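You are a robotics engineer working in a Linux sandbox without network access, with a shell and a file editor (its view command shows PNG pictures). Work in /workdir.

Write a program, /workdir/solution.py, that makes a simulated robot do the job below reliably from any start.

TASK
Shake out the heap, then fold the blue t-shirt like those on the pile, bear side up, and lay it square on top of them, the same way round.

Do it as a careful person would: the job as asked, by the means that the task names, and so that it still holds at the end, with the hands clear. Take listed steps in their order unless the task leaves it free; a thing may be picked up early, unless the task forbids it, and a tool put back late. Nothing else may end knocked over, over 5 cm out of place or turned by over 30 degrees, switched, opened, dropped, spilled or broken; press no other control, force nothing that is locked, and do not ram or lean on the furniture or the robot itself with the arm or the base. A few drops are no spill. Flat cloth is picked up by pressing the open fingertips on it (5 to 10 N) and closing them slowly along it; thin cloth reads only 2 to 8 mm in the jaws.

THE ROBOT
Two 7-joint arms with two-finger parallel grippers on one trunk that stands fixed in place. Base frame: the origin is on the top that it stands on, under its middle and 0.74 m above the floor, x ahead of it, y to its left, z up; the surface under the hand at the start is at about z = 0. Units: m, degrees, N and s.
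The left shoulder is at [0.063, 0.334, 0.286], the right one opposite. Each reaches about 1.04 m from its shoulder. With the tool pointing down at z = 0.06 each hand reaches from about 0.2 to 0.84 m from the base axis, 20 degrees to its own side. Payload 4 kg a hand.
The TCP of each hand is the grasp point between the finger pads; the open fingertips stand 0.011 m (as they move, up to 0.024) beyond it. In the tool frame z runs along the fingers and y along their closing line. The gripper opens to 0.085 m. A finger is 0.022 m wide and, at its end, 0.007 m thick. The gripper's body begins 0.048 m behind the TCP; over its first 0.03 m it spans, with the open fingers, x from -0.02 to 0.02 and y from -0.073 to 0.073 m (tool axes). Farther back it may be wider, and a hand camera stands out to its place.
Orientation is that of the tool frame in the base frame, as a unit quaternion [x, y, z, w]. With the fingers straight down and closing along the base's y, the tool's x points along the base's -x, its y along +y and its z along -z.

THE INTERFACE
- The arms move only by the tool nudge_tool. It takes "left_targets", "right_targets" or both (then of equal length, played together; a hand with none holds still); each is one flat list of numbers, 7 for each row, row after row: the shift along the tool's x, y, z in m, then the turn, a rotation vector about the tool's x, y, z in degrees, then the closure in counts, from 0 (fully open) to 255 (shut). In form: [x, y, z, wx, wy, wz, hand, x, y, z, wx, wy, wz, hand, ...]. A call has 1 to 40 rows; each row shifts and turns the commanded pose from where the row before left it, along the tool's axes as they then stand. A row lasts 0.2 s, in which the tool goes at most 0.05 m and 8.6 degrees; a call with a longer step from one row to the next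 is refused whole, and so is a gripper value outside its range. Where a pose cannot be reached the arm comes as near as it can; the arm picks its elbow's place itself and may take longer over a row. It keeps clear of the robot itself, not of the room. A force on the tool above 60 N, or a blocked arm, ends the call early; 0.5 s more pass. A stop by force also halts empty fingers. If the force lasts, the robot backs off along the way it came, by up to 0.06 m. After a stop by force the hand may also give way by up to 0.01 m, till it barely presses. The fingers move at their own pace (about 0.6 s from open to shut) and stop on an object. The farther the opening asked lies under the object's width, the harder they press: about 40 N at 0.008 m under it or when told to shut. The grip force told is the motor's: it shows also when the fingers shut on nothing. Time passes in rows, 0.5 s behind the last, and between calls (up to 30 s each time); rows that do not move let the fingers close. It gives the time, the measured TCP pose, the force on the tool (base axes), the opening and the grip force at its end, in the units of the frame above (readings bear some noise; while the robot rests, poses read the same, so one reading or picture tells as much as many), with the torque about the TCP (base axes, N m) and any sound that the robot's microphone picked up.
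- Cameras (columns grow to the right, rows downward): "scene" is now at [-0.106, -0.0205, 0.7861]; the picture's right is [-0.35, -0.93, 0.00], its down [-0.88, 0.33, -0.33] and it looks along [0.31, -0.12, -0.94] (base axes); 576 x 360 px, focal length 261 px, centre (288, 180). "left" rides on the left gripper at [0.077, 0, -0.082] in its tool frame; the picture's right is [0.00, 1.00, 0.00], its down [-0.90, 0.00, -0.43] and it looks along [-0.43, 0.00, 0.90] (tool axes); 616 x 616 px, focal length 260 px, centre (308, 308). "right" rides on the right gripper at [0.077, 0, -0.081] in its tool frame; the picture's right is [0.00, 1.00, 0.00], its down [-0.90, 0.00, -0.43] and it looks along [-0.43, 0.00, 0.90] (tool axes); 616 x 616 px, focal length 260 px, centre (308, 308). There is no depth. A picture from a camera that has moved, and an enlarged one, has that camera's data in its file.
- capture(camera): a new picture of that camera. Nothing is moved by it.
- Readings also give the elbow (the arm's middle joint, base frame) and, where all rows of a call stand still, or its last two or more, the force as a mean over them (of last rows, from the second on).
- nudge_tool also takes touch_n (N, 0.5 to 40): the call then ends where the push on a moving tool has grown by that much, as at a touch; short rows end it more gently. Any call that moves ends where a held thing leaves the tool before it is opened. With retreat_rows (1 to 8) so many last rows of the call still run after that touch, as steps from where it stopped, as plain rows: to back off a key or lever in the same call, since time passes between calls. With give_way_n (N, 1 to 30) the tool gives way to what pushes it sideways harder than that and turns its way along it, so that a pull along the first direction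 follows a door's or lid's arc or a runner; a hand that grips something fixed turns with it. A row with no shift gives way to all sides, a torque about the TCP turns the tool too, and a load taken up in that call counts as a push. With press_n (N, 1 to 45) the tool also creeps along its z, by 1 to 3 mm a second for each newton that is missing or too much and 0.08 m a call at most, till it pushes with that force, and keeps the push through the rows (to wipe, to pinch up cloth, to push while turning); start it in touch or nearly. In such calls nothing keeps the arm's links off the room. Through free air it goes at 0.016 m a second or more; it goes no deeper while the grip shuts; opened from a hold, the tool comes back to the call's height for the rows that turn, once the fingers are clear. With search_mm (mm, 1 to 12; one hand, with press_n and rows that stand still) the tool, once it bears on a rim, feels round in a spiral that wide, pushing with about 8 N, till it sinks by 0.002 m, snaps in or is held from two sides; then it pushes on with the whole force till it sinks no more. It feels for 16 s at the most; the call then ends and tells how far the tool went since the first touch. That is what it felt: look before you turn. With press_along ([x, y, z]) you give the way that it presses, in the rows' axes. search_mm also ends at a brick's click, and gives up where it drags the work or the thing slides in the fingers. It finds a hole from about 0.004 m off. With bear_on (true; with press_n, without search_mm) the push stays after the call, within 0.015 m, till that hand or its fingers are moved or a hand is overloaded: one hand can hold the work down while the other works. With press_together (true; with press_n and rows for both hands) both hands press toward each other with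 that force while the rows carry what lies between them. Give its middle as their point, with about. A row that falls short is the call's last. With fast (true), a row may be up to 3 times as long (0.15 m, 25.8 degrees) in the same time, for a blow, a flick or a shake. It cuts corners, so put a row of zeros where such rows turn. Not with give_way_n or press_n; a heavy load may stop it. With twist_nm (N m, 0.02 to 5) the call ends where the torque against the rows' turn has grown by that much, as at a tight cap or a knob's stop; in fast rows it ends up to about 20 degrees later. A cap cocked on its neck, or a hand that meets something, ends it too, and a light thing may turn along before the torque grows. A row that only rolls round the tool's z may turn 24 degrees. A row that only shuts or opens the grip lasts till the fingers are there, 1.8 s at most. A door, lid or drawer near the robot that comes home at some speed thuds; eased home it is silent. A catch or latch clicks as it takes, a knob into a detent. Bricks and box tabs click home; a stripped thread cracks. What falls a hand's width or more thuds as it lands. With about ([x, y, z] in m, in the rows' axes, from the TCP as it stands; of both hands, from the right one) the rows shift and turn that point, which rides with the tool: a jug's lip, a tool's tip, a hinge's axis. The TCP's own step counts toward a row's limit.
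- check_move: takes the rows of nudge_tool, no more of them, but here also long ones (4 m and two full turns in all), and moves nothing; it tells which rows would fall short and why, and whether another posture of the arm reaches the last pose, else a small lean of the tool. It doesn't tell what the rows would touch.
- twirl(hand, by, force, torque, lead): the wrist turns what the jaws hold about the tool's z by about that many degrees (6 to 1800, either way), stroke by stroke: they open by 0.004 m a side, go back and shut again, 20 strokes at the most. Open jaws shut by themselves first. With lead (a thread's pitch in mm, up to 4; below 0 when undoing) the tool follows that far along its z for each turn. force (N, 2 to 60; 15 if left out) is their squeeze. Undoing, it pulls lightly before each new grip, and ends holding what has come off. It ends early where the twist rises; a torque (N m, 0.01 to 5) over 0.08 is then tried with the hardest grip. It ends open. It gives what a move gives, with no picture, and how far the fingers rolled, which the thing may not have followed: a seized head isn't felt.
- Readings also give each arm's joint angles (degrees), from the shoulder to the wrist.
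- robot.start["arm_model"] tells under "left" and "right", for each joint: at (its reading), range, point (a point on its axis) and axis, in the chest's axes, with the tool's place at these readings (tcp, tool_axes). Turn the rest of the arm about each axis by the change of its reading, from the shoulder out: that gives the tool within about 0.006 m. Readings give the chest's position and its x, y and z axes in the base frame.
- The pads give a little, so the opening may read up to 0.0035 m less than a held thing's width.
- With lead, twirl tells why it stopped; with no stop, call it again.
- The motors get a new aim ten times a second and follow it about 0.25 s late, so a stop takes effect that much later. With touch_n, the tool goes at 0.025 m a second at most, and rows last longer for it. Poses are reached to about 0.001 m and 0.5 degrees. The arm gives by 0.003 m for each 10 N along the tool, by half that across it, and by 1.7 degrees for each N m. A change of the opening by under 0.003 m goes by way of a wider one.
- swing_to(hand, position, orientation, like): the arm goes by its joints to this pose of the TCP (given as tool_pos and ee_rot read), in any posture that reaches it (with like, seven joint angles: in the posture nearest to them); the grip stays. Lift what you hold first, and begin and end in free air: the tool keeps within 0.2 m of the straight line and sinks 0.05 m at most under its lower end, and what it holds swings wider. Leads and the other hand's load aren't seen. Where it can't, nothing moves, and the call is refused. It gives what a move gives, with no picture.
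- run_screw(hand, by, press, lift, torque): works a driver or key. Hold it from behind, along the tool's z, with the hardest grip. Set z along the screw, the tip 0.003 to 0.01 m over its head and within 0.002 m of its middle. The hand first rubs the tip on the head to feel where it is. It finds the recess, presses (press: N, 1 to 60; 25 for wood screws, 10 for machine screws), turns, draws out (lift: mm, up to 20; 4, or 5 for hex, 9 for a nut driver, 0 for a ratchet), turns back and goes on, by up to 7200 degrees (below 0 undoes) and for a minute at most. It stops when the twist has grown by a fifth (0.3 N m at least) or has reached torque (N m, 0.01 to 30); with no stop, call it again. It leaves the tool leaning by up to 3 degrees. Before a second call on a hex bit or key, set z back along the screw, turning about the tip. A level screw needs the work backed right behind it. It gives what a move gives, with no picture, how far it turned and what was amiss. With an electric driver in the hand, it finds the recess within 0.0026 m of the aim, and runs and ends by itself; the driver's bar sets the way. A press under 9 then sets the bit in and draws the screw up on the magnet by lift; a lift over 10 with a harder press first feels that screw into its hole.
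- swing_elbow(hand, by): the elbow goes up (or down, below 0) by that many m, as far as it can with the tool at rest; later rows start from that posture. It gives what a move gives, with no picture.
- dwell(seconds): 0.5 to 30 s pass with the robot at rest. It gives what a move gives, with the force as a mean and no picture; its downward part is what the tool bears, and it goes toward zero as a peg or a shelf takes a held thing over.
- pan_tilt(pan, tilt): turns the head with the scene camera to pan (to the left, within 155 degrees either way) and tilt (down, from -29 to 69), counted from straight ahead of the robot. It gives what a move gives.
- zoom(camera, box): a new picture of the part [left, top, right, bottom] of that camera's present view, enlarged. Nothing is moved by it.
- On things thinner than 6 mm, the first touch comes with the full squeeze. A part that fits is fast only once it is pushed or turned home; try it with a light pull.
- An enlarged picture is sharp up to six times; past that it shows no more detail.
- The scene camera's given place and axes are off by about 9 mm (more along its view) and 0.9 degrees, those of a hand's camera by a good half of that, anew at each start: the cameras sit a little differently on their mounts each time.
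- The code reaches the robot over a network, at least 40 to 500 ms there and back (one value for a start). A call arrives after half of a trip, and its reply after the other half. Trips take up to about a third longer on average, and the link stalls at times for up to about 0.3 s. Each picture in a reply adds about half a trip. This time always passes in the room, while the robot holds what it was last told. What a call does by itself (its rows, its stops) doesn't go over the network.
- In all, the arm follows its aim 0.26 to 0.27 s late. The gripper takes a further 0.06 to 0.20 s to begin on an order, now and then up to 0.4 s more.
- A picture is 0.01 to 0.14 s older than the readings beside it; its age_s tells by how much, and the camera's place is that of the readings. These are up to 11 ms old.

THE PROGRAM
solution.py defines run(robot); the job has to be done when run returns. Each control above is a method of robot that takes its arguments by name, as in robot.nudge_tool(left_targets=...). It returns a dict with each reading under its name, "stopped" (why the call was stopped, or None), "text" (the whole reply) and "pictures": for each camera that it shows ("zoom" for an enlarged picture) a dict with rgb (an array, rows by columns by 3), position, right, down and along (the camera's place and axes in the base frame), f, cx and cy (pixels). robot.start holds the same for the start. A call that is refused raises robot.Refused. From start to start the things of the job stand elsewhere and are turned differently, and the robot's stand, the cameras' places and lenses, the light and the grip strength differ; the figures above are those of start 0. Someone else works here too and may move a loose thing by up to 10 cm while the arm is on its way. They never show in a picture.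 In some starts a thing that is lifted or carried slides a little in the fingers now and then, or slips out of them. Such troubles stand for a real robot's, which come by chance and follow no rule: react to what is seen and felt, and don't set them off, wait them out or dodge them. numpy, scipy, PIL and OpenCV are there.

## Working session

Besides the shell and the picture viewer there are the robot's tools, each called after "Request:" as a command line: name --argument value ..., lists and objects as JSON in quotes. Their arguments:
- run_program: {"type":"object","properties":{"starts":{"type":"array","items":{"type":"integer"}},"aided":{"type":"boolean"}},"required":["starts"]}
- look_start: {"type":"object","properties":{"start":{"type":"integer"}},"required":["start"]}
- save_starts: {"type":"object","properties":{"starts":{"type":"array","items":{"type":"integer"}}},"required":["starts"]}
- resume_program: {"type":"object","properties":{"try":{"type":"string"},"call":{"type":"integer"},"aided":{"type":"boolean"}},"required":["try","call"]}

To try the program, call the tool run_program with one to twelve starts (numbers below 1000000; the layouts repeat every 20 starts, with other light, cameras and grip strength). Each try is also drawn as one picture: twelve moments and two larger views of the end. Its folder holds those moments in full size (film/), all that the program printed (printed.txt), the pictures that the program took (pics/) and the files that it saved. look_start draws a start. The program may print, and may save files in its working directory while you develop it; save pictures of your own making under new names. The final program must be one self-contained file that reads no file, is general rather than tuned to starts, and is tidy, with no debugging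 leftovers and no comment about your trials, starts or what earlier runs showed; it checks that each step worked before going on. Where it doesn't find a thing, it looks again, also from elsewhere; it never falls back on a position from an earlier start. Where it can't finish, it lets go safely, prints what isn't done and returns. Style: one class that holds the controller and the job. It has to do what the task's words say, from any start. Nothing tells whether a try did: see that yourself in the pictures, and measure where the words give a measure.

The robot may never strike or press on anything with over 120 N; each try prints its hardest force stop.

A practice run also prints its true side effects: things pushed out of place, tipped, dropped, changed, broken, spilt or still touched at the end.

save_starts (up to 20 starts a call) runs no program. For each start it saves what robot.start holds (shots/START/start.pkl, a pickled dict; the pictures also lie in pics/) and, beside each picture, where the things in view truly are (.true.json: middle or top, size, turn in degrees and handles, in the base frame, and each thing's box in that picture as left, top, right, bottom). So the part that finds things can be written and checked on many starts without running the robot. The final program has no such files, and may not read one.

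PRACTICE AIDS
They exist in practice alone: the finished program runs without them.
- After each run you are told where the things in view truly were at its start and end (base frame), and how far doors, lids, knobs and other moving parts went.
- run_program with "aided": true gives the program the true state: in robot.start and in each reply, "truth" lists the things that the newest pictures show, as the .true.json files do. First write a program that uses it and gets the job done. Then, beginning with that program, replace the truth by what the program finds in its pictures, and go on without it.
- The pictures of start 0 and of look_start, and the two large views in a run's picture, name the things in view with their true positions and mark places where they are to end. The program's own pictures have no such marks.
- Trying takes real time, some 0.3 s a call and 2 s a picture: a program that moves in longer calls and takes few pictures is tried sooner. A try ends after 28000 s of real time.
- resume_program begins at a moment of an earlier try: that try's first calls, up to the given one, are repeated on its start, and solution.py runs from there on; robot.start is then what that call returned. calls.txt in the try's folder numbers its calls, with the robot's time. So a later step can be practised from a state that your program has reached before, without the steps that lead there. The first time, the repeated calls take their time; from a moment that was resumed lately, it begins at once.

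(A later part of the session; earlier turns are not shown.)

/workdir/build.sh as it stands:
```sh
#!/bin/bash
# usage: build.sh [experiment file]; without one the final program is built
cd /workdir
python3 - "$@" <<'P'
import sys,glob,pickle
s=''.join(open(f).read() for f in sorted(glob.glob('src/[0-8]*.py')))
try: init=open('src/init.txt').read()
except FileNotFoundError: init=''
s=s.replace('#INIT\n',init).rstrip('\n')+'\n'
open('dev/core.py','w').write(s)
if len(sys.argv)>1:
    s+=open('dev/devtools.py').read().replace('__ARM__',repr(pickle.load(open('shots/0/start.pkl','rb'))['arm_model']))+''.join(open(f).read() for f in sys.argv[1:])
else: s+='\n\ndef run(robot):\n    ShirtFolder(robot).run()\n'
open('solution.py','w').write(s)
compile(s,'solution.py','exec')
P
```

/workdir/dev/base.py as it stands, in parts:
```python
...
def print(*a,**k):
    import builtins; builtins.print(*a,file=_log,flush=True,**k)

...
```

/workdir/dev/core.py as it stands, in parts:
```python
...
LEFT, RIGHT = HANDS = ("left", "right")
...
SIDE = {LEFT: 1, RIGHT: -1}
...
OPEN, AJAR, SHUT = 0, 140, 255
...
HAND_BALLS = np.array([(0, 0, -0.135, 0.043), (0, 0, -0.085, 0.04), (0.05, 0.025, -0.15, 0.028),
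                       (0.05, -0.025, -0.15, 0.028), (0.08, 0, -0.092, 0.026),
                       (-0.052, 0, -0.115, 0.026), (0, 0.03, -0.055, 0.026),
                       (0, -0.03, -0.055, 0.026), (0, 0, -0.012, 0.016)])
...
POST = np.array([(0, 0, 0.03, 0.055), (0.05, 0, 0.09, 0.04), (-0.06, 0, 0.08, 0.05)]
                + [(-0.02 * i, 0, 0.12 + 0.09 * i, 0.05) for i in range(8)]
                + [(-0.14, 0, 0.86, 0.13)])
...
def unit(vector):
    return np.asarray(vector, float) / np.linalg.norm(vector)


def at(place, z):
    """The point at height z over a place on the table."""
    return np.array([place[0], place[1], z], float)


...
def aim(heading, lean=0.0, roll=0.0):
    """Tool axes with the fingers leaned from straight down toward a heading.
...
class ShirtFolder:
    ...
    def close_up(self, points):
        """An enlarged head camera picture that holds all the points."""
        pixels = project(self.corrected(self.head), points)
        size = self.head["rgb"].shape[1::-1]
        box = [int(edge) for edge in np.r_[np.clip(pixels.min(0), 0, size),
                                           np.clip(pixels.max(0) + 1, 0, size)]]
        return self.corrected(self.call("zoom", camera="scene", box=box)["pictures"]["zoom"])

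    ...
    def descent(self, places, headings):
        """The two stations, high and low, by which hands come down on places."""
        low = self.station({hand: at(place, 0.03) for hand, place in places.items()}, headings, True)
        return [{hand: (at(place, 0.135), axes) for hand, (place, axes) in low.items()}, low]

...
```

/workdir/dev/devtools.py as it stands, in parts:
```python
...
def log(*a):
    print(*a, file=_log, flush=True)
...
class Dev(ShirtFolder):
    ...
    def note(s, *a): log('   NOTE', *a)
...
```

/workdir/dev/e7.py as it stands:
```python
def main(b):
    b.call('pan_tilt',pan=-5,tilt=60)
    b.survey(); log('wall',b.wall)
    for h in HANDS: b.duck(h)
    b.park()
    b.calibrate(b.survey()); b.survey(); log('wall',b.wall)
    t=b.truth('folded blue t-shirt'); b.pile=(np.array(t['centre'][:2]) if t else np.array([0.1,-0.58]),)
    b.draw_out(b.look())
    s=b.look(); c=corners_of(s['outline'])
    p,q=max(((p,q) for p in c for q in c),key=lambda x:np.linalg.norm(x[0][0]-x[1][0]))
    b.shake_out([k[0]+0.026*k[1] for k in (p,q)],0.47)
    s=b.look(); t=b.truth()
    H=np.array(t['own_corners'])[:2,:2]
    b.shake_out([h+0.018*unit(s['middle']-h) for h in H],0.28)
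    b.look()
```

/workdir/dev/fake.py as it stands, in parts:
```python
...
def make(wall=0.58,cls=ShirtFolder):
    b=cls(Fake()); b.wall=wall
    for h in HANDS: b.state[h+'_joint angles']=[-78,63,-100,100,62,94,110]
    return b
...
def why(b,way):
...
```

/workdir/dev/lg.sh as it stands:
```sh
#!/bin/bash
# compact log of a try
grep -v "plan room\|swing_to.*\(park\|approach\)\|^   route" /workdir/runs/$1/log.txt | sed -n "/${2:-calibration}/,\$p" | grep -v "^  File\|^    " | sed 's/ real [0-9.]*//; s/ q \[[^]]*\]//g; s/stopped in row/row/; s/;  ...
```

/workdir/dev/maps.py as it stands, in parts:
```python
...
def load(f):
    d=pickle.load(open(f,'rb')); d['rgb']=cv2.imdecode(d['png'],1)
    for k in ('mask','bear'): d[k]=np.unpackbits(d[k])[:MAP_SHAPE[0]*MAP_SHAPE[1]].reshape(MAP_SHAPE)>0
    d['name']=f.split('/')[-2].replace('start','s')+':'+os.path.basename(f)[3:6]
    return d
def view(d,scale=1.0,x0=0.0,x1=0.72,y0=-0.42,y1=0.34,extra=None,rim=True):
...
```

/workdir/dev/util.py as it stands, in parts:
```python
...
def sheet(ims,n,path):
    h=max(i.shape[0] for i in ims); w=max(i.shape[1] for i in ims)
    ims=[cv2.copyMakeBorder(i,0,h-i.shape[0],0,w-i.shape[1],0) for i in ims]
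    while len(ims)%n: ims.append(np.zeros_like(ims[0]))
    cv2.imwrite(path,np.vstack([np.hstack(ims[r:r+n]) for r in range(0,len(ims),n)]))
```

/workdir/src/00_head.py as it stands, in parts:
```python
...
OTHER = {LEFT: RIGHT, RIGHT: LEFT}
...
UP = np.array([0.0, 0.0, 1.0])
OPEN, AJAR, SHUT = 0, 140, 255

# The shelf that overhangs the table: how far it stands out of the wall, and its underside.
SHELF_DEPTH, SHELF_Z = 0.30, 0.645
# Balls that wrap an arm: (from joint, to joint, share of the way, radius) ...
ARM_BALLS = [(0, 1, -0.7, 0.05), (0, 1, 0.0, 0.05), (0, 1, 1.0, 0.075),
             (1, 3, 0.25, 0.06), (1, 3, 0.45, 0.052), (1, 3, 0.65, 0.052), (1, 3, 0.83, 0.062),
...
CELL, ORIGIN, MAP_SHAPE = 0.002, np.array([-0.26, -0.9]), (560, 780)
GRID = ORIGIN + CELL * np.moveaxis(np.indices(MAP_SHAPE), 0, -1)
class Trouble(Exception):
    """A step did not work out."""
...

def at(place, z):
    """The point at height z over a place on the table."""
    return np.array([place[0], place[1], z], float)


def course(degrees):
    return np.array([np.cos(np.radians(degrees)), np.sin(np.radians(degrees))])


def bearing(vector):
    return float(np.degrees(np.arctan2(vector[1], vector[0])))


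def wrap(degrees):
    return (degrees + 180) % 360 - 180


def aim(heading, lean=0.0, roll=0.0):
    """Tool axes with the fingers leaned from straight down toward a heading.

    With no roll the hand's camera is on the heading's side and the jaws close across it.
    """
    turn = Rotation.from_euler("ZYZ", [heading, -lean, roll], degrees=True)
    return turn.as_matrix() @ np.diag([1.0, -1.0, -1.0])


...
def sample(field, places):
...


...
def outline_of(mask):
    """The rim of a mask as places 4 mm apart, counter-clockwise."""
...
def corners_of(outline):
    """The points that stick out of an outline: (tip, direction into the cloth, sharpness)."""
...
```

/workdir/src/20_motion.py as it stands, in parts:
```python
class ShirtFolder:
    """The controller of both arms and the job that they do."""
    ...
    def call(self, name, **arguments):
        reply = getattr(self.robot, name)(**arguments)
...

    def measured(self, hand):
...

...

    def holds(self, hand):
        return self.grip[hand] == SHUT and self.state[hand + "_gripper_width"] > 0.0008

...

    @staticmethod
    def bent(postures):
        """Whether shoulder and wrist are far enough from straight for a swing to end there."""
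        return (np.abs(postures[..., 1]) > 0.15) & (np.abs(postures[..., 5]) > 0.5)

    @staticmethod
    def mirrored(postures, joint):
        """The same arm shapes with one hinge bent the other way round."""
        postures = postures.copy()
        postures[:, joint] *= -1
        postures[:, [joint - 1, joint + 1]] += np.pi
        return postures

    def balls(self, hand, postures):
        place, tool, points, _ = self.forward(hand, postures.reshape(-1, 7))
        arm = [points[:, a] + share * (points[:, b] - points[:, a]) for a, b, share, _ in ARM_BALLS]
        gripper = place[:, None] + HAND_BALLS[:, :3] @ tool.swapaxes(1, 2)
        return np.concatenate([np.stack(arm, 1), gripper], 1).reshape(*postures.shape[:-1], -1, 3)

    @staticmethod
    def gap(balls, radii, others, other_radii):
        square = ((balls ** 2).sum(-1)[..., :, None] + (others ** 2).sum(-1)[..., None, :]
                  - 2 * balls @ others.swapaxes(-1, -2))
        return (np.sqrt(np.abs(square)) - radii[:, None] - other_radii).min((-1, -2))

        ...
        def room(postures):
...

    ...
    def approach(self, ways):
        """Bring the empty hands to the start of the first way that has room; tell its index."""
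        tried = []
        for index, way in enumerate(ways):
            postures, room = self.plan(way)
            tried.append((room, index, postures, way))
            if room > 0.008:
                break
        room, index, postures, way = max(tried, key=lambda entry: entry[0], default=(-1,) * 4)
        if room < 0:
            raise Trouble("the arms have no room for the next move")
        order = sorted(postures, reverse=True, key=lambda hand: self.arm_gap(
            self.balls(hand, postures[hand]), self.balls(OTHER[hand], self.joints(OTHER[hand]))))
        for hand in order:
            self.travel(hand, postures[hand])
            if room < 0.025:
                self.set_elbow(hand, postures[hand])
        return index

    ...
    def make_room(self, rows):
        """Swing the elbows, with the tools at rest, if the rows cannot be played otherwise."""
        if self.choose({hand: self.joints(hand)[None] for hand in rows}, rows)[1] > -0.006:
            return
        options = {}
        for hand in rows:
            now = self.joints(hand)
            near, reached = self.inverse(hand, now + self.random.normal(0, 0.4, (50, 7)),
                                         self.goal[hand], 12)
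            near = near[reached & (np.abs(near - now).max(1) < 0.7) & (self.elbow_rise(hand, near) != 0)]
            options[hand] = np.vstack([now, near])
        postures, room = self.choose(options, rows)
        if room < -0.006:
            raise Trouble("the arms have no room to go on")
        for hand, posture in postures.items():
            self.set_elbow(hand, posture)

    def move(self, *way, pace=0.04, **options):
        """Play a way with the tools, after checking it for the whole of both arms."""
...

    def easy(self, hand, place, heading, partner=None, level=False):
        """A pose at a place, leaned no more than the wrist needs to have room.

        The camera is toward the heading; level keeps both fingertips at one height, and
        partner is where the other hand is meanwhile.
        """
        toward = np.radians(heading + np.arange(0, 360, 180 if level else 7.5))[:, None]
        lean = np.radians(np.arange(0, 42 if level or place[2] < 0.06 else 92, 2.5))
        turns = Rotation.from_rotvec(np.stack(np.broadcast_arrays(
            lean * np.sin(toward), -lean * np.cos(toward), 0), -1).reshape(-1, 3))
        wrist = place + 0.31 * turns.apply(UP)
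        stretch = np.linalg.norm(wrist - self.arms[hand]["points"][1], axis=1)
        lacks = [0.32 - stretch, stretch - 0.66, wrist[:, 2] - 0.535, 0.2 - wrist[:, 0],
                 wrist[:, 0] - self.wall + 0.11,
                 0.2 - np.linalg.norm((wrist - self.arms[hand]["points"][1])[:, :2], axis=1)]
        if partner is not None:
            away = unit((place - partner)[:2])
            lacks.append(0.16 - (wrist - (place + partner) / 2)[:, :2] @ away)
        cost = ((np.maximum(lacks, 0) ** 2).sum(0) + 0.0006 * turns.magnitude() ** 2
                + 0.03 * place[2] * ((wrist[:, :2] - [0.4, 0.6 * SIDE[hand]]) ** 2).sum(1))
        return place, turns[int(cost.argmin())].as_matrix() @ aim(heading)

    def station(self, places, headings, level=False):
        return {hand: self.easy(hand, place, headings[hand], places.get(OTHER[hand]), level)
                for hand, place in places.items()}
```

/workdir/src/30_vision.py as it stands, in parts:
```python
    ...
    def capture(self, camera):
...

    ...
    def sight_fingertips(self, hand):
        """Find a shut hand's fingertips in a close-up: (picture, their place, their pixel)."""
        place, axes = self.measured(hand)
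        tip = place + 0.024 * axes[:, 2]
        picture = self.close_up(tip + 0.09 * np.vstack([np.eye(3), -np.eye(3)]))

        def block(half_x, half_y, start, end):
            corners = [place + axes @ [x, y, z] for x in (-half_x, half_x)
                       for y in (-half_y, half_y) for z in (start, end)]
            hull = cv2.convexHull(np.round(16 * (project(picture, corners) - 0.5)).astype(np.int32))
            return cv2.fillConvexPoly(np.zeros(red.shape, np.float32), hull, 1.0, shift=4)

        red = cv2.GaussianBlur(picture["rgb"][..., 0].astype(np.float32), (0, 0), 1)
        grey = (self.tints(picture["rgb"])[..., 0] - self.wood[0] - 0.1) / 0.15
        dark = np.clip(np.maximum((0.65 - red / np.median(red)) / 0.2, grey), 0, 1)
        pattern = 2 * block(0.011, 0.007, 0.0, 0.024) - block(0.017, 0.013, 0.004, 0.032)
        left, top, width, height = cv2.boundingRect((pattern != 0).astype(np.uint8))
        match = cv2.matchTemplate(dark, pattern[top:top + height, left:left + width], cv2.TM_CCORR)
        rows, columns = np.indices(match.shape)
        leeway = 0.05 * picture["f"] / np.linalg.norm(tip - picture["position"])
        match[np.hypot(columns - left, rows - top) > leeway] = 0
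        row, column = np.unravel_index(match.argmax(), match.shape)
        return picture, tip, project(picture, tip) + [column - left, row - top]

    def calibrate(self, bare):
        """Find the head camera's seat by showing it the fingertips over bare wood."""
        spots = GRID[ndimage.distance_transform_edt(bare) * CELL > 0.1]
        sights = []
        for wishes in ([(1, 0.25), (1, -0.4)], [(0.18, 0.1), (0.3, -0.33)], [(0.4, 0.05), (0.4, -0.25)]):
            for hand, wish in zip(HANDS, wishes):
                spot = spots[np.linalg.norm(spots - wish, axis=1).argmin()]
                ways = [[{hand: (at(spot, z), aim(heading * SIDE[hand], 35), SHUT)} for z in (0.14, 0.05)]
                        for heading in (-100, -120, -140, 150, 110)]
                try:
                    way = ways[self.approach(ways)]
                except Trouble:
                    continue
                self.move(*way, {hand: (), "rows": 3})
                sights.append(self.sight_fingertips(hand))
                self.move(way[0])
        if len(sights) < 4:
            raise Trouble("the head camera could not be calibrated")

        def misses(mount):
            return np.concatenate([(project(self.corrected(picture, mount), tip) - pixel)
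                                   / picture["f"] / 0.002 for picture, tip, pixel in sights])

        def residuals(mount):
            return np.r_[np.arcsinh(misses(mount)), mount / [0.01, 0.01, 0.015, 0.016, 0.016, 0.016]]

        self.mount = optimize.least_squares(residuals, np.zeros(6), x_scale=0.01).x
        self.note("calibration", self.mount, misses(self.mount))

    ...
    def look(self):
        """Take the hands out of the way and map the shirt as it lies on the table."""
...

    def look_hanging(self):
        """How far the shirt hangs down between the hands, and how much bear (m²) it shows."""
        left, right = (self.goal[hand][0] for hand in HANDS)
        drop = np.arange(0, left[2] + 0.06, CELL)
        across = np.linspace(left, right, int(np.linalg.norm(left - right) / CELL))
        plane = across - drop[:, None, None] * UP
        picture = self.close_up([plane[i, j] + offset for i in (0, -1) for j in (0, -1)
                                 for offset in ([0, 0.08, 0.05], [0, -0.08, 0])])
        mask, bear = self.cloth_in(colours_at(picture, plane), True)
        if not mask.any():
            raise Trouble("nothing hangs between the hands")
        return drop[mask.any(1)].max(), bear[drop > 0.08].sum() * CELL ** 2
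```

```bash
cd /workdir && cat > dev/t.py <<'P'
from fake import *
import itertools
def arcs(b,starts,ends,heads,level):
    way=b.descent(starts,heads)
    for a in np.radians([45,90,135,180]):
        pts={h:at(starts[h]+(1-np.cos(a))/2*(ends[h]-starts[h]),0.035+0.4*np.linalg.norm(ends[h]-starts[h])*np.sin(a)) for h in starts}
        way.append(b.station(pts,heads,level))
    way.append({h:(at(ends[h],0.14),) for h in starts})
    return way
for wall in (0.572,0.68):
  b=make(wall); hx=min(wall-0.04,0.62); y0=-0.06
  for name,A,B in (('left side',((hx-0.015,y0+0.14),(hx-0.015,y0+0.048)),((hx-0.33,y0+0.18),(hx-0.33,y0+0.0))),
                 ('left sleeve',((hx-0.015,y0+0.14),(hx-0.015,y0+0.048)),((hx-0.30,y0+0.225),(hx-0.30,y0-0.036))),
                 ('right side',((hx-0.015,y0-0.14),(hx-0.015,y0-0.048)),((hx-0.33,y0-0.18),(hx-0.33,y0+0.0))),
                 ('right sleeve',((hx-0.015,y0-0.14),(hx-0.015,y0-0.048)),((hx-0.30,y0-0.225),(hx-0.30,y0+0.036))),
                 ('hem',((hx-0.015,y0+0.075),(hx-0.38,y0+0.075)),((hx-0.015,y0-0.075),(hx-0.38,y0-0.075)))):
    for hs in ((LEFT,RIGHT),(RIGHT,LEFT))[:1 if name=='hem' else 2]:
        st={h:np.array(x[0]) for h,x in zip(hs,(A,B))}; en={h:np.array(x[1]) for h,x in zip(hs,(A,B))}
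        res=[]
        for hl,hr in itertools.product((0,180,90,-90),repeat=2):
            res.append((why(b,arcs(b,st,en,{LEFT:hl,RIGHT:hr},False)),hl,hr))
        res.sort(key=lambda r:-float(r[0].split()[0]) if r[0]!='none' else 9)
        print(wall,name,'hem hand',hs[0],res[:4])
P
cd dev && python3 t.py
```

```text
0.572 left side hem hand left [('none', 0, 0), ('none', 0, 180), ('none', 0, 90), ('none', 0, -90)]
0.572 left side hem hand right [('none', 0, 0), ('none', 0, 180), ('none', 0, 90), ('none', 0, -90)]
0.572 left sleeve hem hand left [('none', 0, 0), ('none', 0, 180), ('none', 0, 90), ('none', 0, -90)]
0.572 left sleeve hem hand right [('none', 0, 0), ('none', 0, 180), ('none', 0, 90), ('none', 0, -90)]
0.572 right side hem hand left [('none', 0, 0), ('none', 0, 180), ('none', 0, 90), ('none', 0, -90)]
0.572 right side hem hand right [('none', 0, 0), ('none', 0, 180), ('none', 0, 90), ('none', 0, -90)]
0.572 right sleeve hem hand left [('none', 0, 0), ('none', 0, 180), ('none', 0, 90), ('none', 0, -90)]
0.572 right sleeve hem hand right [('none', 0, 0), ('none', 0, 180), ('none', 0, 90), ('none', 0, -90)]
0.572 hem hem hand left [('none', 0, 0), ('none', 0, 180), ('none', 0, 90), ('none', 0, -90)]
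0.68 left side hem hand left [('0.007', 90, 0), ('0.007', 90, 180), ('0.007', 90, 90), ('0.007', 90, -90)]
0.68 left side hem hand right [('0.007', 0, 90), ('0.007', 0, -90), ('0.007', 180, 90), ('0.007', 180, -90)]
0.68 left sleeve hem hand left [('0.007', -90, 0), ('0.007', -90, 180), ('0.007', -90, 90), ('0.007', -90, -90)]
0.68 left sleeve hem hand right [('0.007', 0, 90), ('0.007', 0, -90), ('0.007', 180, 90), ('0.007', 90, 90)]
0.68 right side hem hand left [('0.007', 90, 0), ('0.007', 90, 180), ('0.007', 90, 90), ('0.007', 90, -90)]
0.68 right side hem hand right [('0.007', 0, 90), ('0.007', 180, 90), ('0.007', 90, 90), ('0.007', -90, 90)]
0.68 right sleeve hem hand left [('0.007', 90, 0), ('0.007', 90, 180), ('0.007', 90, 90), ('0.007', 90, -90)]
0.68 right sleeve hem hand right [('0.007', 90, 90), ('0.007', 90, -90), ('0.007', -90, 90), ('0.007', -90, -90)]
0.68 hem hem hand left [('0.007', 90, 90), ('0.007', 90, -90), ('0.007', -90, -90), ('0.000 l:wall20@0/24=0.000 r:wall20@0/24=0.000', 180, 180)]
```

```bash
cd /workdir && python3 - <<'P'
s=open('src/20_motion.py').read()
a=s.index('    def easy'); b=s.index('    def station')
s=s[:a]+'''    def easy(self, hand, place, heading, partner=None, level=False):
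        """A pose at a place, leaned no more than hand and wrist need to have room.

        The camera is toward the heading; level keeps both fingertips at one height, and
        partner is where the other hand is meanwhile.
        """
        toward = np.radians(heading + np.arange(0, 360, 180 if level else 10))[:, None]
        lean = np.radians(np.arange(0, 46 if level or place[2] < 0.06 else 92, 3))
        turns = Rotation.from_rotvec(np.stack(np.broadcast_arrays(
            lean * np.sin(toward), -lean * np.cos(toward), 0), -1).reshape(-1, 3))
        axes = turns.as_matrix() @ aim(heading)
        model = np.vstack([HAND_BALLS, (0, 0, -0.22, 0.045), (0, 0, -0.31, 0.075)])
        balls, radii = place + model[:, :3] @ axes.swapaxes(1, 2), model[:, 3]
        wrist, shoulder = balls[:, -1], self.arms[hand]["points"][1]
        stretch = np.linalg.norm(wrist - shoulder, axis=1)
        columns = np.vstack([POST] + [(*arm["points"][1, :2], z, 0.065)
                                      for arm in self.arms.values() for z in (0.05, 0.15, 0.25)])
        lacks = [0.32 - stretch, stretch - 0.66, wrist[:, 2] - 0.535,
                 np.minimum(0.2 - wrist[:, 0], 0.5 - np.abs(wrist[:, 1])),
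                 0.2 - np.linalg.norm((wrist - shoulder)[:, :2], axis=1),
                 3 * ((balls[..., 0] + radii).max(1) + 0.04 - self.wall),
                 3 * (0.008 - (balls[..., 2] - radii).min(1)),
                 2 * (0.05 - self.gap(balls, radii, columns[:, :3], columns[:, 3]))]
        if partner is not None:
            away = unit(unit((place - partner)[:2]) + [0, 0.7 * SIDE[hand] * (not level)])
            lacks.append(0.06 - ((balls - (place + partner) / 2)[..., :2] @ away - radii).min(1))
        cost = ((np.maximum(lacks, 0) ** 2).sum(0) + 0.0006 * turns.magnitude() ** 2
                + 0.03 * place[2] * ((wrist[:, :2] - [0.4, 0.6 * SIDE[hand]]) ** 2).sum(1))
        return place, axes[cost.argmin()]

'''+s[b:]
s=s.replace("[1] > -0.006:","[1] > -0.004:").replace("if room < -0.006:","if room < -0.01:")
open('src/20_motion.py','w').write(s)
P
./build.sh dev/e7.py; cd dev; sed -i 's/wall-0.04,0.62/wall-0.05,0.6/' t.py; python3 t.py
```

```text
0.572 left side hem hand left [('0.013', 180, 0), ('0.013', 180, 180), ('0.013', 180, 90), ('0.013', 180, -90)]
0.572 left side hem hand right [('0.009', 180, 180), ('0.005', -90, 180), ('0.002 l:low4@12/27=0.002', 0, 180), ('0.002 l:low4@14/29=0.002', 90, 180)]
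0.572 left sleeve hem hand left [('0.013', 180, 0), ('0.013', 180, 180), ('0.013', 180, 90), ('0.013', 180, -90)]
0.572 left sleeve hem hand right [('0.013', 90, 180), ('0.013', -90, 180), ('0.010', 0, 180), ('0.010', 180, 180)]
0.572 right side hem hand left [('-0.037 r:shelf7@19/31=-0.037 r:post0@27/31=-0.026 r:joint3@20/31=-0.012', 180, 0), ('-0.043 r:shelf7@25/31=-0.043 r:low4@14/31=-0.027 r:joint3@20/31=-0.005', 180, 180), ('-0.046 r:shelf7@35/36=-0.046 r:low4@19/36=-0.046 r:joint3@25/36=-0.005 arms@0=-0.011', 180, -90), ('-0.049 r:shelf7@35/36=-0.049 r:low4@19/36=-0.044 r:joint3@25/36=-0.005 arms@0=-0.009', 180, 90)]
0.572 right side hem hand right [('0.013', 0, 180), ('0.013', 90, 180), ('0.013', -90, 180), ('0.004 arms@1=0.004', 180, 180)]
0.572 right sleeve hem hand left [('-0.013 r:low4@13/28=-0.013', 180, 180), ('-0.042 r:shelf7@20/32=-0.042 r:post0@28/32=-0.026 r:joint3@21/32=-0.018', 180, 0), ('-0.046 r:shelf7@31/32=-0.040 arms@4=-0.046', 180, -90), ('-0.054 r:shelf7@33/34=-0.037 r:joint3@9/34=0.002 arms@4=-0.054', 180, 90)]
0.572 right sleeve hem hand right [('0.013', 90, 180), ('0.008', 0, 180), ('0.006', -90, 180), ('0.005', 180, 180)]
0.572 hem hem hand left [('0.020', 0, 180), ('0.020', 180, 180), ('0.016', 0, 0), ('0.016', 180, 0)]
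0.68 left side hem hand left [('0.027', 90, 0), ('0.027', 90, 180), ('0.027', 90, 90), ('0.027', 90, -90)]
0.68 left side hem hand right [('0.027', 180, 90), ('0.027', 180, -90), ('0.027', 90, 90), ('0.027', 90, -90)]
0.68 left sleeve hem hand left [('0.027', 90, 0), ('0.027', 90, 180), ('0.027', 90, -90), ('0.027', -90, 0)]
0.68 left sleeve hem hand right [('0.027', 180, 90), ('0.027', 180, -90), ('0.027', 90, -90), ('0.027', -90, 90)]
0.68 right side hem hand left [('0.022', 180, -90), ('0.022', 90, -90), ('0.022', -90, -90), ('0.018', 180, 90)]
0.68 right side hem hand right [('0.027', 0, 90), ('0.027', 0, -90), ('0.027', 180, 90), ('0.027', 90, 90)]
0.68 right sleeve hem hand left [('0.022', 90, 180), ('0.022', -90, 180), ('0.022', -90, 90), ('0.020', 180, 180)]
0.68 right sleeve hem hand right [('0.027', 90, 90), ('0.027', 90, -90), ('0.027', -90, 90), ('0.027', -90, -90)]
0.68 hem hem hand left [('0.027', 0, -90), ('0.027', 90, 0), ('0.027', 90, 180), ('0.027', 90, -90)]
```

```bash
cd /workdir && python3 - <<'P'
def rep(a,b):
    global s
    assert s.count(a)==1,a
    s=s.replace(a,b)
s=open('src/00_head.py').read()
rep('''OPEN, AJAR, SHUT = 0, 140, 255
''','''OPEN, AJAR, SHUT = 0, 140, 255
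FINGERTIP = 0.023  # how far the nearly shut fingers stand out beyond the TCP

# The flat shirt: its width, its length, and how far its armpits are from the hem.
WIDTH, LENGTH, ARMPIT = 0.312, 0.425, 0.24
''')
open('src/00_head.py','w').write(s)
s=open('src/20_motion.py').read()
rep('''"""A pose at a place, leaned''','''"""A pose with the fingertips at a place, leaned''')
rep("place + model[:, :3] @ axes.swapaxes(1, 2), model[:, 3]","place + (model[:, :3] - FINGERTIP * UP) @ axes.swapaxes(1, 2), model[:, 3]")
rep("        return place, axes[cost.argmin()]\n","        best = axes[cost.argmin()]\n        return place - FINGERTIP * best[:, 2], best\n")
rep('''    def holds(self''','''    def fingertips(self, hand):
        return self.goal[hand][0] + FINGERTIP * self.goal[hand][1][:, 2]

    def holds(self''')
rep("if room > 0.008:","if room > 0.012:")
open('src/20_motion.py','w').write(s)
s=open('src/30_vision.py').read()
rep("place + 0.024 * axes[:, 2]","place + FINGERTIP * axes[:, 2]")
rep("(self.goal[hand][0] for hand in HANDS)","(self.fingertips(hand) for hand in HANDS)")
rep('''        for wishes in ([(1, 0.25), (1, -0.4)], [''','''        far = self.wall - 0.13
        for wishes in ([(far, 0.2), (far, -0.35)], [''')
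rep("(-100, -120, -140, 150, 110)","(-85, -105, -125, -145, -65)")
rep('''                    way = ways[self.approach(ways)]
                except Trouble:
                    continue
                self.move(*way, {hand: (), "rows": 3})
''','''                    way = ways[self.approach(ways)]
                    self.move(*way, {hand: (), "rows": 3})
                except Trouble:
                    continue
''')
rep('''    def look_hanging(''','''    @staticmethod
    def body_of(shirt, width=WIDTH):
        """The hem's middle and the way to the neck, if the lower body lies flat; else None."""
        mask = shirt["mask"]
        depth = CELL * (ndimage.distance_transform_edt(mask) - ndimage.distance_transform_edt(~mask))
        rim = np.array([(0, across) for across in np.linspace(-0.42, 0.42, 16) * width]
                       + [(along, side * width / 2) for side in (1, -1)
                          for along in np.linspace(0.03, 0.18, 10)])

        def misses(pose):
            return sample(depth, spot((pose[:2], course(pose[2])), *rim.T))

        tips, fits = [corner[0] for corner in corners_of(shirt["outline"])], []
        for a, b in ((a, b) for a in tips for b in tips):
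            heading = bearing(b - a) + 90
            if abs(np.linalg.norm(b - a) - width) < 0.06 and (shirt["middle"] - a) @ course(heading) > 0.08:
                fits.append(optimize.least_squares(misses, [*(a + b) / 2, heading], loss="soft_l1",
                                                   f_scale=0.006, x_scale=[0.01, 0.01, 3]))
        best = min(fits, key=lambda fit: fit.cost, default=None)
        if best is None or np.percentile(np.abs(best.fun), 85) > 0.018:
            return None
        return best.x[:2], course(best.x[2])

    def look_hanging(''')
open('src/30_vision.py','w').write(s)
s=open('src/00_head.py').read()
rep('''def aim(''','''def spot(frame, along, across):
    """A place given along, and to the left of, a frame (origin, direction) on the table."""
    origin, (x, y) = frame
    return origin + np.multiply.outer(along, [x, y]) + np.multiply.outer(across, [-y, x])


def within(frame, places):
    """How far places lie along, and to the left of, a frame."""
    origin, (x, y) = frame
    return (places - origin) @ [x, y], (places - origin) @ [-y, x]


def aim(''')
open('src/00_head.py','w').write(s)
s=open('src/30_vision.py').read()
s=s.replace("spot = spots[","place = spots[").replace("at(spot, z)","at(place, z)")
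open('src/30_vision.py','w').write(s)
P
cat > src/40_handle.py <<'P'
    # ------------------------------------------------------------------ handling cloth

    def descent(self, places, headings, z=0.0):
        """The two stations, high and low, by which hands come down on places."""
        low = self.station({hand: at(place, z + 0.012) for hand, place in places.items()}, headings, True)
        return [{hand: (place + 0.1 * UP, axes) for hand, (place, axes) in low.items()}, low]

    def pinch(self, ways, opening=AJAR, drift=None):
        """Pinch the cloth where the first workable way comes down; tell that way's index.

        A hand with a drift moves by it as the jaws close, so that one finger can stay put.
        """
        index = self.approach(ways)
        high, low = ways[index][:2]
        still = {hand: () for hand in low}
        self.move({hand: (*pose, opening) for hand, pose in high.items()}, low)
        shut = {hand: (pose[0] + at((drift or {}).get(hand, (0, 0)), 0), None, SHUT)
                for hand, pose in low.items()}
        self.move(dict(still, rows=2), dict(shut, rows=5), still, press_n=6)
        self.check_hold(*low)
        return index

    def check_hold(self, *hands):
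        for hand in hands:
            if not self.holds(hand):
                raise Trouble(f"the {hand} hand holds no cloth")

    def let_go(self, *hands):
        """Open the jaws a little and rise from the cloth."""
        self.move({**{hand: (None, None, 180) for hand in hands}, "rows": 2},
                  {hand: () for hand in hands},
                  {hand: (self.goal[hand][0] + 0.1 * UP * (self.goal[hand][0][2] < 0.15),) for hand in hands})

    def shake(self, hands, stroke, times):
        targets = {}
        for hand in hands:
            step = np.asarray(stroke) @ self.goal[hand][1]
            targets[hand + "_targets"] = [float(number) for sign in (1, 0, -1, 0) * times
                                          for number in (*sign * step, 0, 0, 0, SHUT)]
        if self.call("nudge_tool", fast=True, **targets)["stopped"]:
            self.goal.update({hand: self.measured(hand) for hand in hands})
        self.check_hold(*hands)

    def middle(self, z):
        """A point over the middle of the free part of the table."""
        return np.array([min(self.wall - 0.23, 0.42), -0.06, z])

    def draw_out(self, shirt):
        """Lift the shirt by one tip, shake it loose and trail it across the free table."""
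        tips = sorted(corners_of(shirt["outline"]), reverse=True,
                      key=lambda c: np.linalg.norm(c[0] - shirt["middle"]) + 0.0005 * c[2] + 0.3 * c[0][0])
        grips = [(tip + 0.024 * inward, bearing(inward)) for tip, inward, _ in tips[:5]]
        grips += [(shirt["middle"], heading) for heading in (0, 45, 90, 135)]
        ways = []
        for place, inward in grips:
            for hand in (RIGHT, LEFT):
                for heading in (inward, inward + 180):
                    carry = {hand: min((90, -90), key=lambda h: abs(wrap(h - heading)))}
                    stops = [self.middle(z) + [0.02, SIDE[hand] * y, 0] for y, z in
                             ((0, 0.32), (-0.04, 0.5), (-0.2, 0.48), (0, 0.25), (0.2, 0.05), (0.25, 0.02))]
                    ways.append(self.descent({hand: place}, {hand: heading})
                                + [self.station({hand: at(place, 0.18)}, {hand: heading})]
                                + [self.station({hand: stop}, carry) for stop in stops])
        way = ways[self.pinch(ways)]
        hands = list(way[0])
        self.move(*way[2:5])
        self.shake(hands, [0, 0, -0.1], 2)
        self.move(dict(way[5], pace=0.02), *way[6:])
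        self.let_go(*hands)

    def pair(self, middle, span, facing, cameras):
        """A station with the hands a span apart, the left one toward the bearing facing."""
        offset = at(course(facing), 0) * span / 2
        return self.station({LEFT: middle + offset, RIGHT: middle - offset},
                            {hand: facing + cameras[hand] for hand in HANDS})

    def laying(self, span, cameras, length):
        """Stations that lay hanging cloth down, the hands going toward the wall."""
        last = self.middle(0.014)
        last[0] = min(self.wall - 0.08, last[0] + length / 2)
        first = np.array([max(last[0] - length - 0.06, 0.11), last[1], length])
        return [self.pair(stop, span, 90, cameras) for stop in np.linspace(first, last, 5)]

    def hoist(self, places, span):
        """Take the shirt up at two places, pull it taut and shake it; tell the grip."""
        left, right = sorted(places, key=lambda place: -place[1])
        facing, gap = bearing(left - right), np.linalg.norm(left - right)
        top, span = self.middle(0.43), max(span, gap)
        choices = [dict(zip(HANDS, turns)) for turns in ((0, 180), (180, 0), (0, 0), (180, 180))]
        ways = [self.descent({LEFT: left, RIGHT: right}, {hand: facing + cameras[hand] for hand in HANDS})
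                + [self.pair(at((left + right) / 2, 0.16), gap, facing, cameras),
                   self.pair(top, gap, 90, cameras), self.pair(top, span, 90, cameras)]
                + self.laying(span, cameras, 0.4) for cameras in choices]
        index = self.pinch(ways)
        cameras = choices[index]
        self.move(*ways[index][2:4])
        self.check_hold(*HANDS)
        self.move(self.pair(top, span + 0.06, 90, cameras), pace=0.005, touch_n=2.5)
        self.check_hold(*HANDS)
        span = np.linalg.norm(self.fingertips(LEFT) - self.fingertips(RIGHT)) - 0.02
        self.move(self.pair(top, span, 90, cameras))
        self.shake(HANDS, [0.07, 0, -0.04], 2)
        return span, cameras

    def shake_out(self, places, span):
        span, cameras = self.hoist(places, span)
        self.call("dwell", seconds=0.5)
        length, bear = self.look_hanging()
        self.note("hanging", span, length, bear)
        self.move(*self.laying(span, cameras, min(length, 0.41)), pace=0.035)
        self.let_go(*HANDS)

    def lay_over(self, starts, ends, heading, drift=None):
        """Pinch the cloth at starts and lay it down at ends, the jaws closing across heading."""
        ways = []
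        for turns in ((180, 180), (0, 180), (180, 0), (0, 0)):
            headings = {hand: heading + turn for hand, turn in zip(starts, turns)}
            way = self.descent(starts, headings)
            held = {hand: place + (drift or {}).get(hand, 0) for hand, place in starts.items()}
            for angle in np.radians([40, 75, 110, 145, 180]):
                way.append(self.station({
                    hand: at(place + (1 - np.cos(angle)) / 2 * (ends[hand] - place),
                             0.014 + 0.38 * np.linalg.norm(ends[hand] - place) * np.sin(angle))
                    for hand, place in held.items()}, headings))
            ways.append(way + [{hand: (way[-1][hand][0] + 0.1 * UP,) for hand in starts}])
        self.move(*ways[self.pinch(ways, drift=drift)][2:-1], pace=0.025)
        self.check_hold(*starts)
        self.let_go(*starts)

P
cat > dev/e8.py <<'P'
def main(b):
    restore(b)
    s=b.look(); f=b.body_of(s); log('frame',f)
    for hand in HANDS:
        side=-SIDE[hand]
        al,ac=within(f,s['outline']); k=np.argmax(side*ac+0.25*al-9*(al<0.2)); sa,st=al[k]-0.012,side*ac[k]
        log('sleeve',sa,st)
        P={hand:(0.018,WIDTH/2),OTHER[hand]:(sa,st)}
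        b.lay_over({h:spot(f,a,side*(t-0.013)) for h,(a,t) in P.items()},{h:spot(f,a,side*(0.189-(t-0.028))) for h,(a,t) in P.items()},bearing(-f[1]),{h:spot(f,0,-side*0.015)-f[0] for h in HANDS})
        s=b.look()
    b.lay_over({h:spot(f,0.018,-SIDE[h]*0.07) for h in HANDS},{h:spot(f,0.37,-SIDE[h]*0.07) for h in HANDS},bearing(-f[1]))
    s=b.look()
P
cat >> dev/devtools.py <<'P'
def restore(b):
    b.wall, b.wood, b.mount = STATE['wall'], np.array(STATE['wood']), np.array(STATE['mount'])
    b.pile = tuple(np.array(x) for x in STATE['pile']); b.head = b.capture('scene')
P
cat > dev/st.sh <<'E'
#!/bin/bash
# writes dev/state.py from a try's last map
cd /workdir; python3 -c "
import pickle,glob,numpy as np
d=pickle.load(open(sorted(glob.glob('runs/$1/map*.pkl'))[-1],'rb'))
print('STATE =',dict(wall=d['wall'],wood=d['wood'].tolist(),mount=d['mount'].tolist(),pile=[np.array(x).tolist() for x in d['pile']]))" > dev/state.py
E
chmod +x dev/st.sh; dev/st.sh 011_start5; ./build.sh dev/state.py dev/e8.py; cd dev; cat > t.py <<'P'
from maps import *
for f in sorted(glob.glob('../runs/01*/map*.pkl')):
    d=load(f); m=d['mask']; s=dict(mask=m,outline=outline_of(m),middle=GRID[m].mean(0))
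    r=ShirtFolder.body_of(s)
    if r: print(d['name'],r)
P
python3 t.py
```

```text
010_s0:116 (array([ 0.26020382, -0.0353804 ]), array([ 0.99612559, -0.08794208]))
010_s13:114 (array([ 0.21665957, -0.02227981]), array([ 0.999832  , -0.01832945]))
011_s1:100 (array([0.34354247, 0.132586  ]), array([ 0.27724144, -0.96080028]))
011_s5:090 (array([ 0.21718556, -0.04260628]), array([0.99834465, 0.05751492]))
011_s5:113 (array([ 0.54189399, -0.03251815]), array([-0.99973258, -0.0231249 ]))
```

Request:
resume_program --try "011_start5" --call 113 --aided true

```text
start 5: the program ran to its end; ended at 396 s after 63 calls; force stops 0; side effects: none; picture: runs/012_start5/film.png
truly, at the start (base frame, m): blue t-shirt middle [0.041, -0.137, 0.032], its own corners (two of the hem, then the upper outer ends) [[0.046, -0.216, 0.001], [0.036, -0.144, 0.001], [0.139, -0.088, 0.001], [-0.036, -0.192, 0.001]], the middle of its top edge [0.063, -0.053, 0.005], 21% lying open
truly, at the end (base frame, m): blue t-shirt middle [0.211, -0.037, 0.015], its own corners (two of the hem, then the upper outer ends) [[0.155, 0.003, 0.034], [0.177, -0.09, 0.048], [0.21, -0.059, 0.005], [0.181, -0.04, 0.009]], the middle of its top edge [0.142, -0.039, 0.002], 25% lying open; guest towel middle [0.297, 0.399, 0.023], its own corners [[0.422, 0.428, 0.001], [0.309, 0.441, 0.004], [0.151, 0.456, 0.003], [0.284, 0.357, 0.017]], 18% lying open; folded blue t-shirt middle [0.001, -0.635, 0.04], turned -81.0 degrees; folded blue t-shirt middle [0.013, -0.624, 0.019], turned -83.0 degrees; stacking board middle [0.006, -0.63, 0.005], turned -82.0 degrees
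```

```bash
cd /workdir; dev/lg.sh 012_start5 frame 200; python3 - <<'P'
import sys; sys.path.insert(0,'dev')
from maps import *
util.sheet([view(load(f),1.4,0.05,0.6,-0.27,0.2,rim=False) for f in sorted(glob.glob('runs/012_start5/map*.pkl'))],4,'pics/a.png')
P
```

```text
frame (array([ 0.542, -0.033]), array([-1.  , -0.02]))
sleeve 0.3388654658893707 0.19385455875459312
[6] swing_elbow t=257.5 set_elbow<approach<pinch<lay_over | l [0.5138, 0.1098, 0.1339] w 0.0285 F [-0.8, 0.0, -0.2] m 0.006
[12] swing_elbow t=268.7 set_elbow<approach<pinch<lay_over | r [0.1986, 0.1408, 0.1351] w 0.0279 F [-0.1, 0.5, -0.4] m 0.061
[13] nudge_tool t=270.3 pinch<lay_over | l [0.5102, 0.1105, 0.0339] w 0.0385 F [0.3, -0.1, 0.5] m 0.010 e 3.7 | r [0.2003, 0.1422, 0.0373] w 0.0385 F [-0.1, 0.0, -0.1] m 0.066 e 2.7
[14] nudge_tool t=272.6 pinch<lay_over | l [0.5144, 0.0962, 0.0277] w 0.0023 F [-0.4, 1.0, 6.0] m 0.007 e 6.4 | r [0.2011, 0.1281, 0.0281] w 0.0038 F [0.3, 1.5, 5.5] m 0.049 e 7.3
[15] nudge_tool t=276.2 lay_over | l [0.5116, 0.0401, 0.0313] w 0.0023 F [0.4, 1.1, 4.8] m 0.026 e 1.1 | r [0.2024, -0.0207, 0.0355] w 0.0032 F [0.8, -0.1, 0.6] m 0.031 e 2.3
[16] nudge_tool t=279.7 let_go<lay_over | l [0.5111, 0.0398, 0.1291] w 0.0253 F [0.5, -0.5, 0.5] m 0.026 e 2.4 | r [0.2003, -0.0208, 0.1346] w 0.0253 F [0.5, -1.2, 0.1] m 0.046 e 3.5
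[25] zoom t=297.9 close_up<look
   truth {'C': [[0.531, 0.014, 0.019], [0.53, -0.174, 0.023], [0.209, -0.184, 0.01], [0.181, -0.037, 0.015]], 'neck': [0.147, -0.038, 0.002], 'lies_open': 0.72, 'top_z': 0.033}
sleeve 0.33861865913919553 0.18571730484650267
[29] swing_elbow t=309.4 set_elbow<approach<pinch<lay_over | r [0.5179, -0.1759, 0.1332] w 0.0253 F [0.4, -0.2, -0.7] m 0.009
[35] swing_elbow t=321.7 set_elbow<approach<pinch<lay_over | l [0.208, -0.212, 0.1347] w 0.0253 F [0.1, 0.1, 0.1] m 0.071
[36] nudge_tool t=323.3 pinch<lay_over | l [0.2084, -0.2133, 0.0353] w 0.0381 F [-0.2, -0.4, 0.5] m 0.063 e 1.2 | r [0.5178, -0.1764, 0.0317] w 0.0382 F [-0.2, 0.0, -0.2] m 0.010 e 1.9
[37] nudge_tool t=326.2 pinch<lay_over | l [0.208, -0.199, 0.0283] w 0.004 F [1.5, -1.9, 4.1] m 0.048 e 6.9 | r [0.5204, -0.1622, 0.0284] w 0.0019 F [0.6, -0.8, 7.0] m 0.006 e 5.6
[38] nudge_tool t=329.5 lay_over | l [0.2081, -0.0666, 0.0349] w 0.004 F [-0.9, 0.7, 2.2] m 0.040 e 1.5 | r [0.5152, -0.1064, 0.0289] w 0.0019 F [-0.5, -1.8, 3.3] m 0.024 e 1.5
[39] nudge_tool t=332.8 let_go<lay_over | l [0.209, -0.0659, 0.1329] w 0.0252 F [-0.5, 0.3, 0.7] m 0.059 e 3.6 | r [0.5144, -0.1059, 0.13] w 0.0249 F [0.8, 0.0, -0.7] m 0.025 e 1.0
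[46] zoom t=346.9 close_up<look
   truth {'C': [[0.531, 0.01, 0.019], [0.542, -0.083, 0.016], [0.207, -0.058, 0.007], [0.182, -0.038, 0.015]], 'neck': [0.148, -0.039, 0.002], 'lies_open': 0.56, 'top_z': 0.033}
[50] swing_elbow t=355.3 set_elbow<approach<pinch<lay_over | r [0.5135, -0.1032, 0.1317] w 0.0249 F [1.1, 0.1, 0.1] m 0.033
[54] swing_elbow t=363.1 set_elbow<approach<pinch<lay_over | l [0.5119, 0.0366, 0.1323] w 0.0252 F [0.0, -0.2, 0.2] m 0.028
[55] nudge_tool t=364.8 pinch<lay_over | l [0.5125, 0.0373, 0.0326] w 0.039 F [0.2, -0.1, -0.4] m 0.027 e 0.9 | r [0.5133, -0.1038, 0.0318] w 0.0386 F [0.2, 0.8, -0.2] m 0.028 e 0.6
[56] nudge_tool t=373.2 pinch<lay_over | l [0.5166, 0.036, 0.0295] w 0.007 F [-0.5, -1.9, 6.9] m 0.025 e 5.6 | r [0.5188, -0.104, 0.0288] w 0.0051 F [-0.9, -1.6, 6.6] m 0.028 e 6.0
[57] nudge_tool t=378.5 lay_over | l [0.185, 0.04, 0.0335] w 0.0055 F [3.3, 1.8, 17.1] m 0.036 e 4.0 | r [0.1851, -0.1206, 0.0336] w 0.0039 F [4.2, 0.0, 15.3] m 0.027 e 3.4
[58] nudge_tool t=387.0 let_go<lay_over | l [0.1819, 0.0412, 0.1295] w 0.0245 F [0.5, -0.1, 0.3] m 0.037 e 1.3 | r [0.1856, -0.123, 0.1281] w 0.0252 F [0.2, 0.1, -0.6] m 0.029 e 3.4
[63] zoom t=396.0 close_up<look
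   truth {'C': [[0.155, 0.003, 0.034], [0.177, -0.09, 0.048], [0.21, -0.059, 0.005], [0.181, -0.04, 0.009]], 'neck': [0.142, -0.039, 0.002], 'lies_open': 0.25, 'top_z': 0.055}
```

View /workdir/pics/a.png

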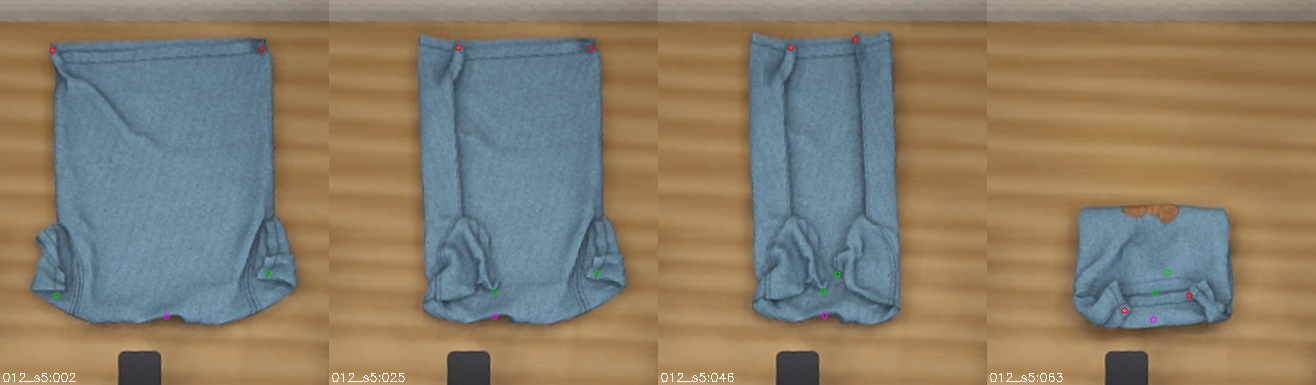

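```bash
cd /workdir && tail -n 2 runs/012_start5/calls.txt; cat > dev/e9.py <<'P'
def carry_ways(b, edge, inward, pile, length):
    centre, neck = pile; top = 0.051
    ways=[]
    for turn in (90,-90):
        h0=bearing(inward)+turn; h1=bearing(-neck)+turn
        p=edge+0.006*inward; q=p+0.015*inward
        stops=[(at(q+0.04*inward,0.08),h0),(at(q+0.1*inward,0.2),h0),(at(q+0.06*inward,0.33),h0),(np.array([0.36,-0.33,0.34]),h0),(np.array([0.33,centre[1],0.34]),h1)]
        first=at(centre+(length/2+0.01)*neck,top+length-0.01); last=at(centre-(length/2-0.015)*neck,top+0.015)
        stops+=[(first+0.04*UP,h1)]+[(x,h1) for x in np.linspace(first,last,4)]
        ways.append(b.descent({RIGHT:p},{RIGHT:h0})+[b.station({RIGHT:x},{RIGHT:h}) for x,h in stops])
    return ways
def main(b):
    restore(b)
    s=b.look(); o=s['outline']; y=s['middle'][1]; edge=np.array([o[np.abs(o[:,1]-y)<0.03,0].max(),y])
    pile=(np.array([0.001,-0.635]),course(9))
    ways=carry_ways(b,edge,course(180),pile,0.19)
    w=ways[b.pinch(ways,drift={RIGHT:0.015*course(180)})]
    b.move(*w[2:5],pace=0.025)
    b.close_up(b.goal[RIGHT][0]+np.array([[0,0.2,0.05],[0,-0.2,0.05],[0,0,-0.35]])); b.capture('left')
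    b.move(*w[5:8],pace=0.03)
    b.move(*w[8:],pace=0.02)
    b.let_go(RIGHT)
    ways=[[{RIGHT:(at(pile[0]+0.14*course(h),0.24),aim(h+180))}] for h in (0,-45,-90)]
    b.move({RIGHT:(None,None,OPEN)})
    b.approach(ways); b.capture('right'); b.call('pan_tilt',pan=-70,tilt=55); b.head=b.capture('scene'); b.close_up(at(pile[0],0.05)+0.2*np.array([[1,1,0],[-1,-1,0],[1,-1,0],[-1,1,0]]))
P
./build.sh dev/state.py dev/e9.py; cd dev; cat > t.py <<'P'
from fake import *
exec(open('e9.py').read())
b=make(0.572)
for pile in ((np.array([0.001,-0.635]),course(9)),(np.array([-0.011,-0.568]),course(-22)),(np.array([0.074,-0.551]),course(14))):
    for w in carry_ways(b,np.array([0.31,-0.04]),course(180),pile,0.22): print(why(b,w),[lean(s[RIGHT][1]) for s in w])
P
python3 t.py | sed 's/np.float64//g'
```

```text
175 396.0 s swing_to
176 396.2 s zoom
-0.076 r:shelf10@28/54=-0.076 [((6.0), 90), ((6.0), 90), ((27.0), 120), ((36.0), 120), ((54.0), 110), ((54.0), 100), ((54.0), -111), ((45.0), 179), ((36.0), 179), ((30.0), -171), ((30.0), -171), ((21.0), 179)]
-0.076 r:shelf10@28/54=-0.076 [((6.0), 90), ((6.0), 90), ((27.0), 120), ((36.0), 120), ((54.0), 110), ((54.0), 100), ((54.0), -111), ((45.0), 179), ((36.0), 179), ((30.0), -171), ((30.0), -171), ((21.0), 179)]
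-0.063 r:shelf7@30/46=-0.063 r:joint5@27/46=-0.063 [((6.0), 90), ((6.0), 90), ((27.0), 120), ((36.0), 120), ((54.0), 110), ((54.0), 100), ((54.0), 118), ((45.0), 178), ((36.0), 178), ((30.0), 178), ((30.0), 158), ((30.0), 138)]
-0.051 r:shelf9@31/46=-0.009 r:joint5@27/46=-0.051 [((6.0), 90), ((6.0), 90), ((27.0), 120), ((36.0), 120), ((54.0), 110), ((54.0), 100), ((54.0), 118), ((45.0), 178), ((36.0), 178), ((30.0), 178), ((30.0), 158), ((30.0), 138)]
-0.039 r:shelf9@32/44=-0.008 r:joint5@26/44=-0.039 [((6.0), 90), ((6.0), 90), ((27.0), 120), ((36.0), 120), ((54.0), 110), ((54.0), 100), ((54.0), 114), ((45.0), 164), ((33.0), 164), ((24.0), 164), ((24.0), 164), ((21.0), 144)]
-0.038 r:shelf9@32/44=-0.012 r:joint5@26/44=-0.038 [((6.0), 90), ((6.0), 90), ((27.0), 120), ((36.0), 120), ((54.0), 110), ((54.0), 100), ((54.0), 114), ((45.0), 164), ((33.0), 164), ((24.0), 164), ((24.0), 164), ((21.0), 144)]
```

```bash
cd /workdir && cat > dev/e9.py <<'P'
def main(b):
    restore(b)
    s=b.look(); o=s['outline']; y=s['middle'][1]; edge=np.array([o[np.abs(o[:,1]-y)<0.03,0].max(),y])
    inward=course(180); L=0.18; ways=[]
    for h0 in (90,-90):
        p=edge+0.006*inward; q=p+0.015*inward
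        stops=[at(q+0.04*inward,0.08),at(q+0.1*inward,0.18),at(q+0.06*inward,0.27),np.array([0.42,y,0.27]),np.array([0.47,y,L+0.02])]+list(np.linspace([0.47,y,L-0.01],[0.28,y,0.02],4))
        ways.append(b.descent({RIGHT:p},{RIGHT:h0})+[b.station({RIGHT:x},{RIGHT:h0}) for x in stops])
    b.approach([[{LEFT:(np.array([0.3,0.22,0.2]),aim(h,80))}] for h in (-80,-100,-120)]); b.move({LEFT:(None,None,OPEN)})
    w=ways[b.pinch(ways,drift={RIGHT:0.015*inward})]
    def shot(): b.close_up(b.goal[RIGHT][0]+np.array([[0.1,0.2,0.05],[0,-0.2,0.05],[-0.1,0,-0.3]])); b.capture('left')
    b.move(*w[2:4],pace=0.025); shot()
    b.move(*w[4:6],pace=0.025); shot()
    b.move(*w[6:],pace=0.02); shot()
    b.let_go(RIGHT); shot()
    b.look()
P
./build.sh dev/state.py dev/e9.py
```

```text
(no output)
```

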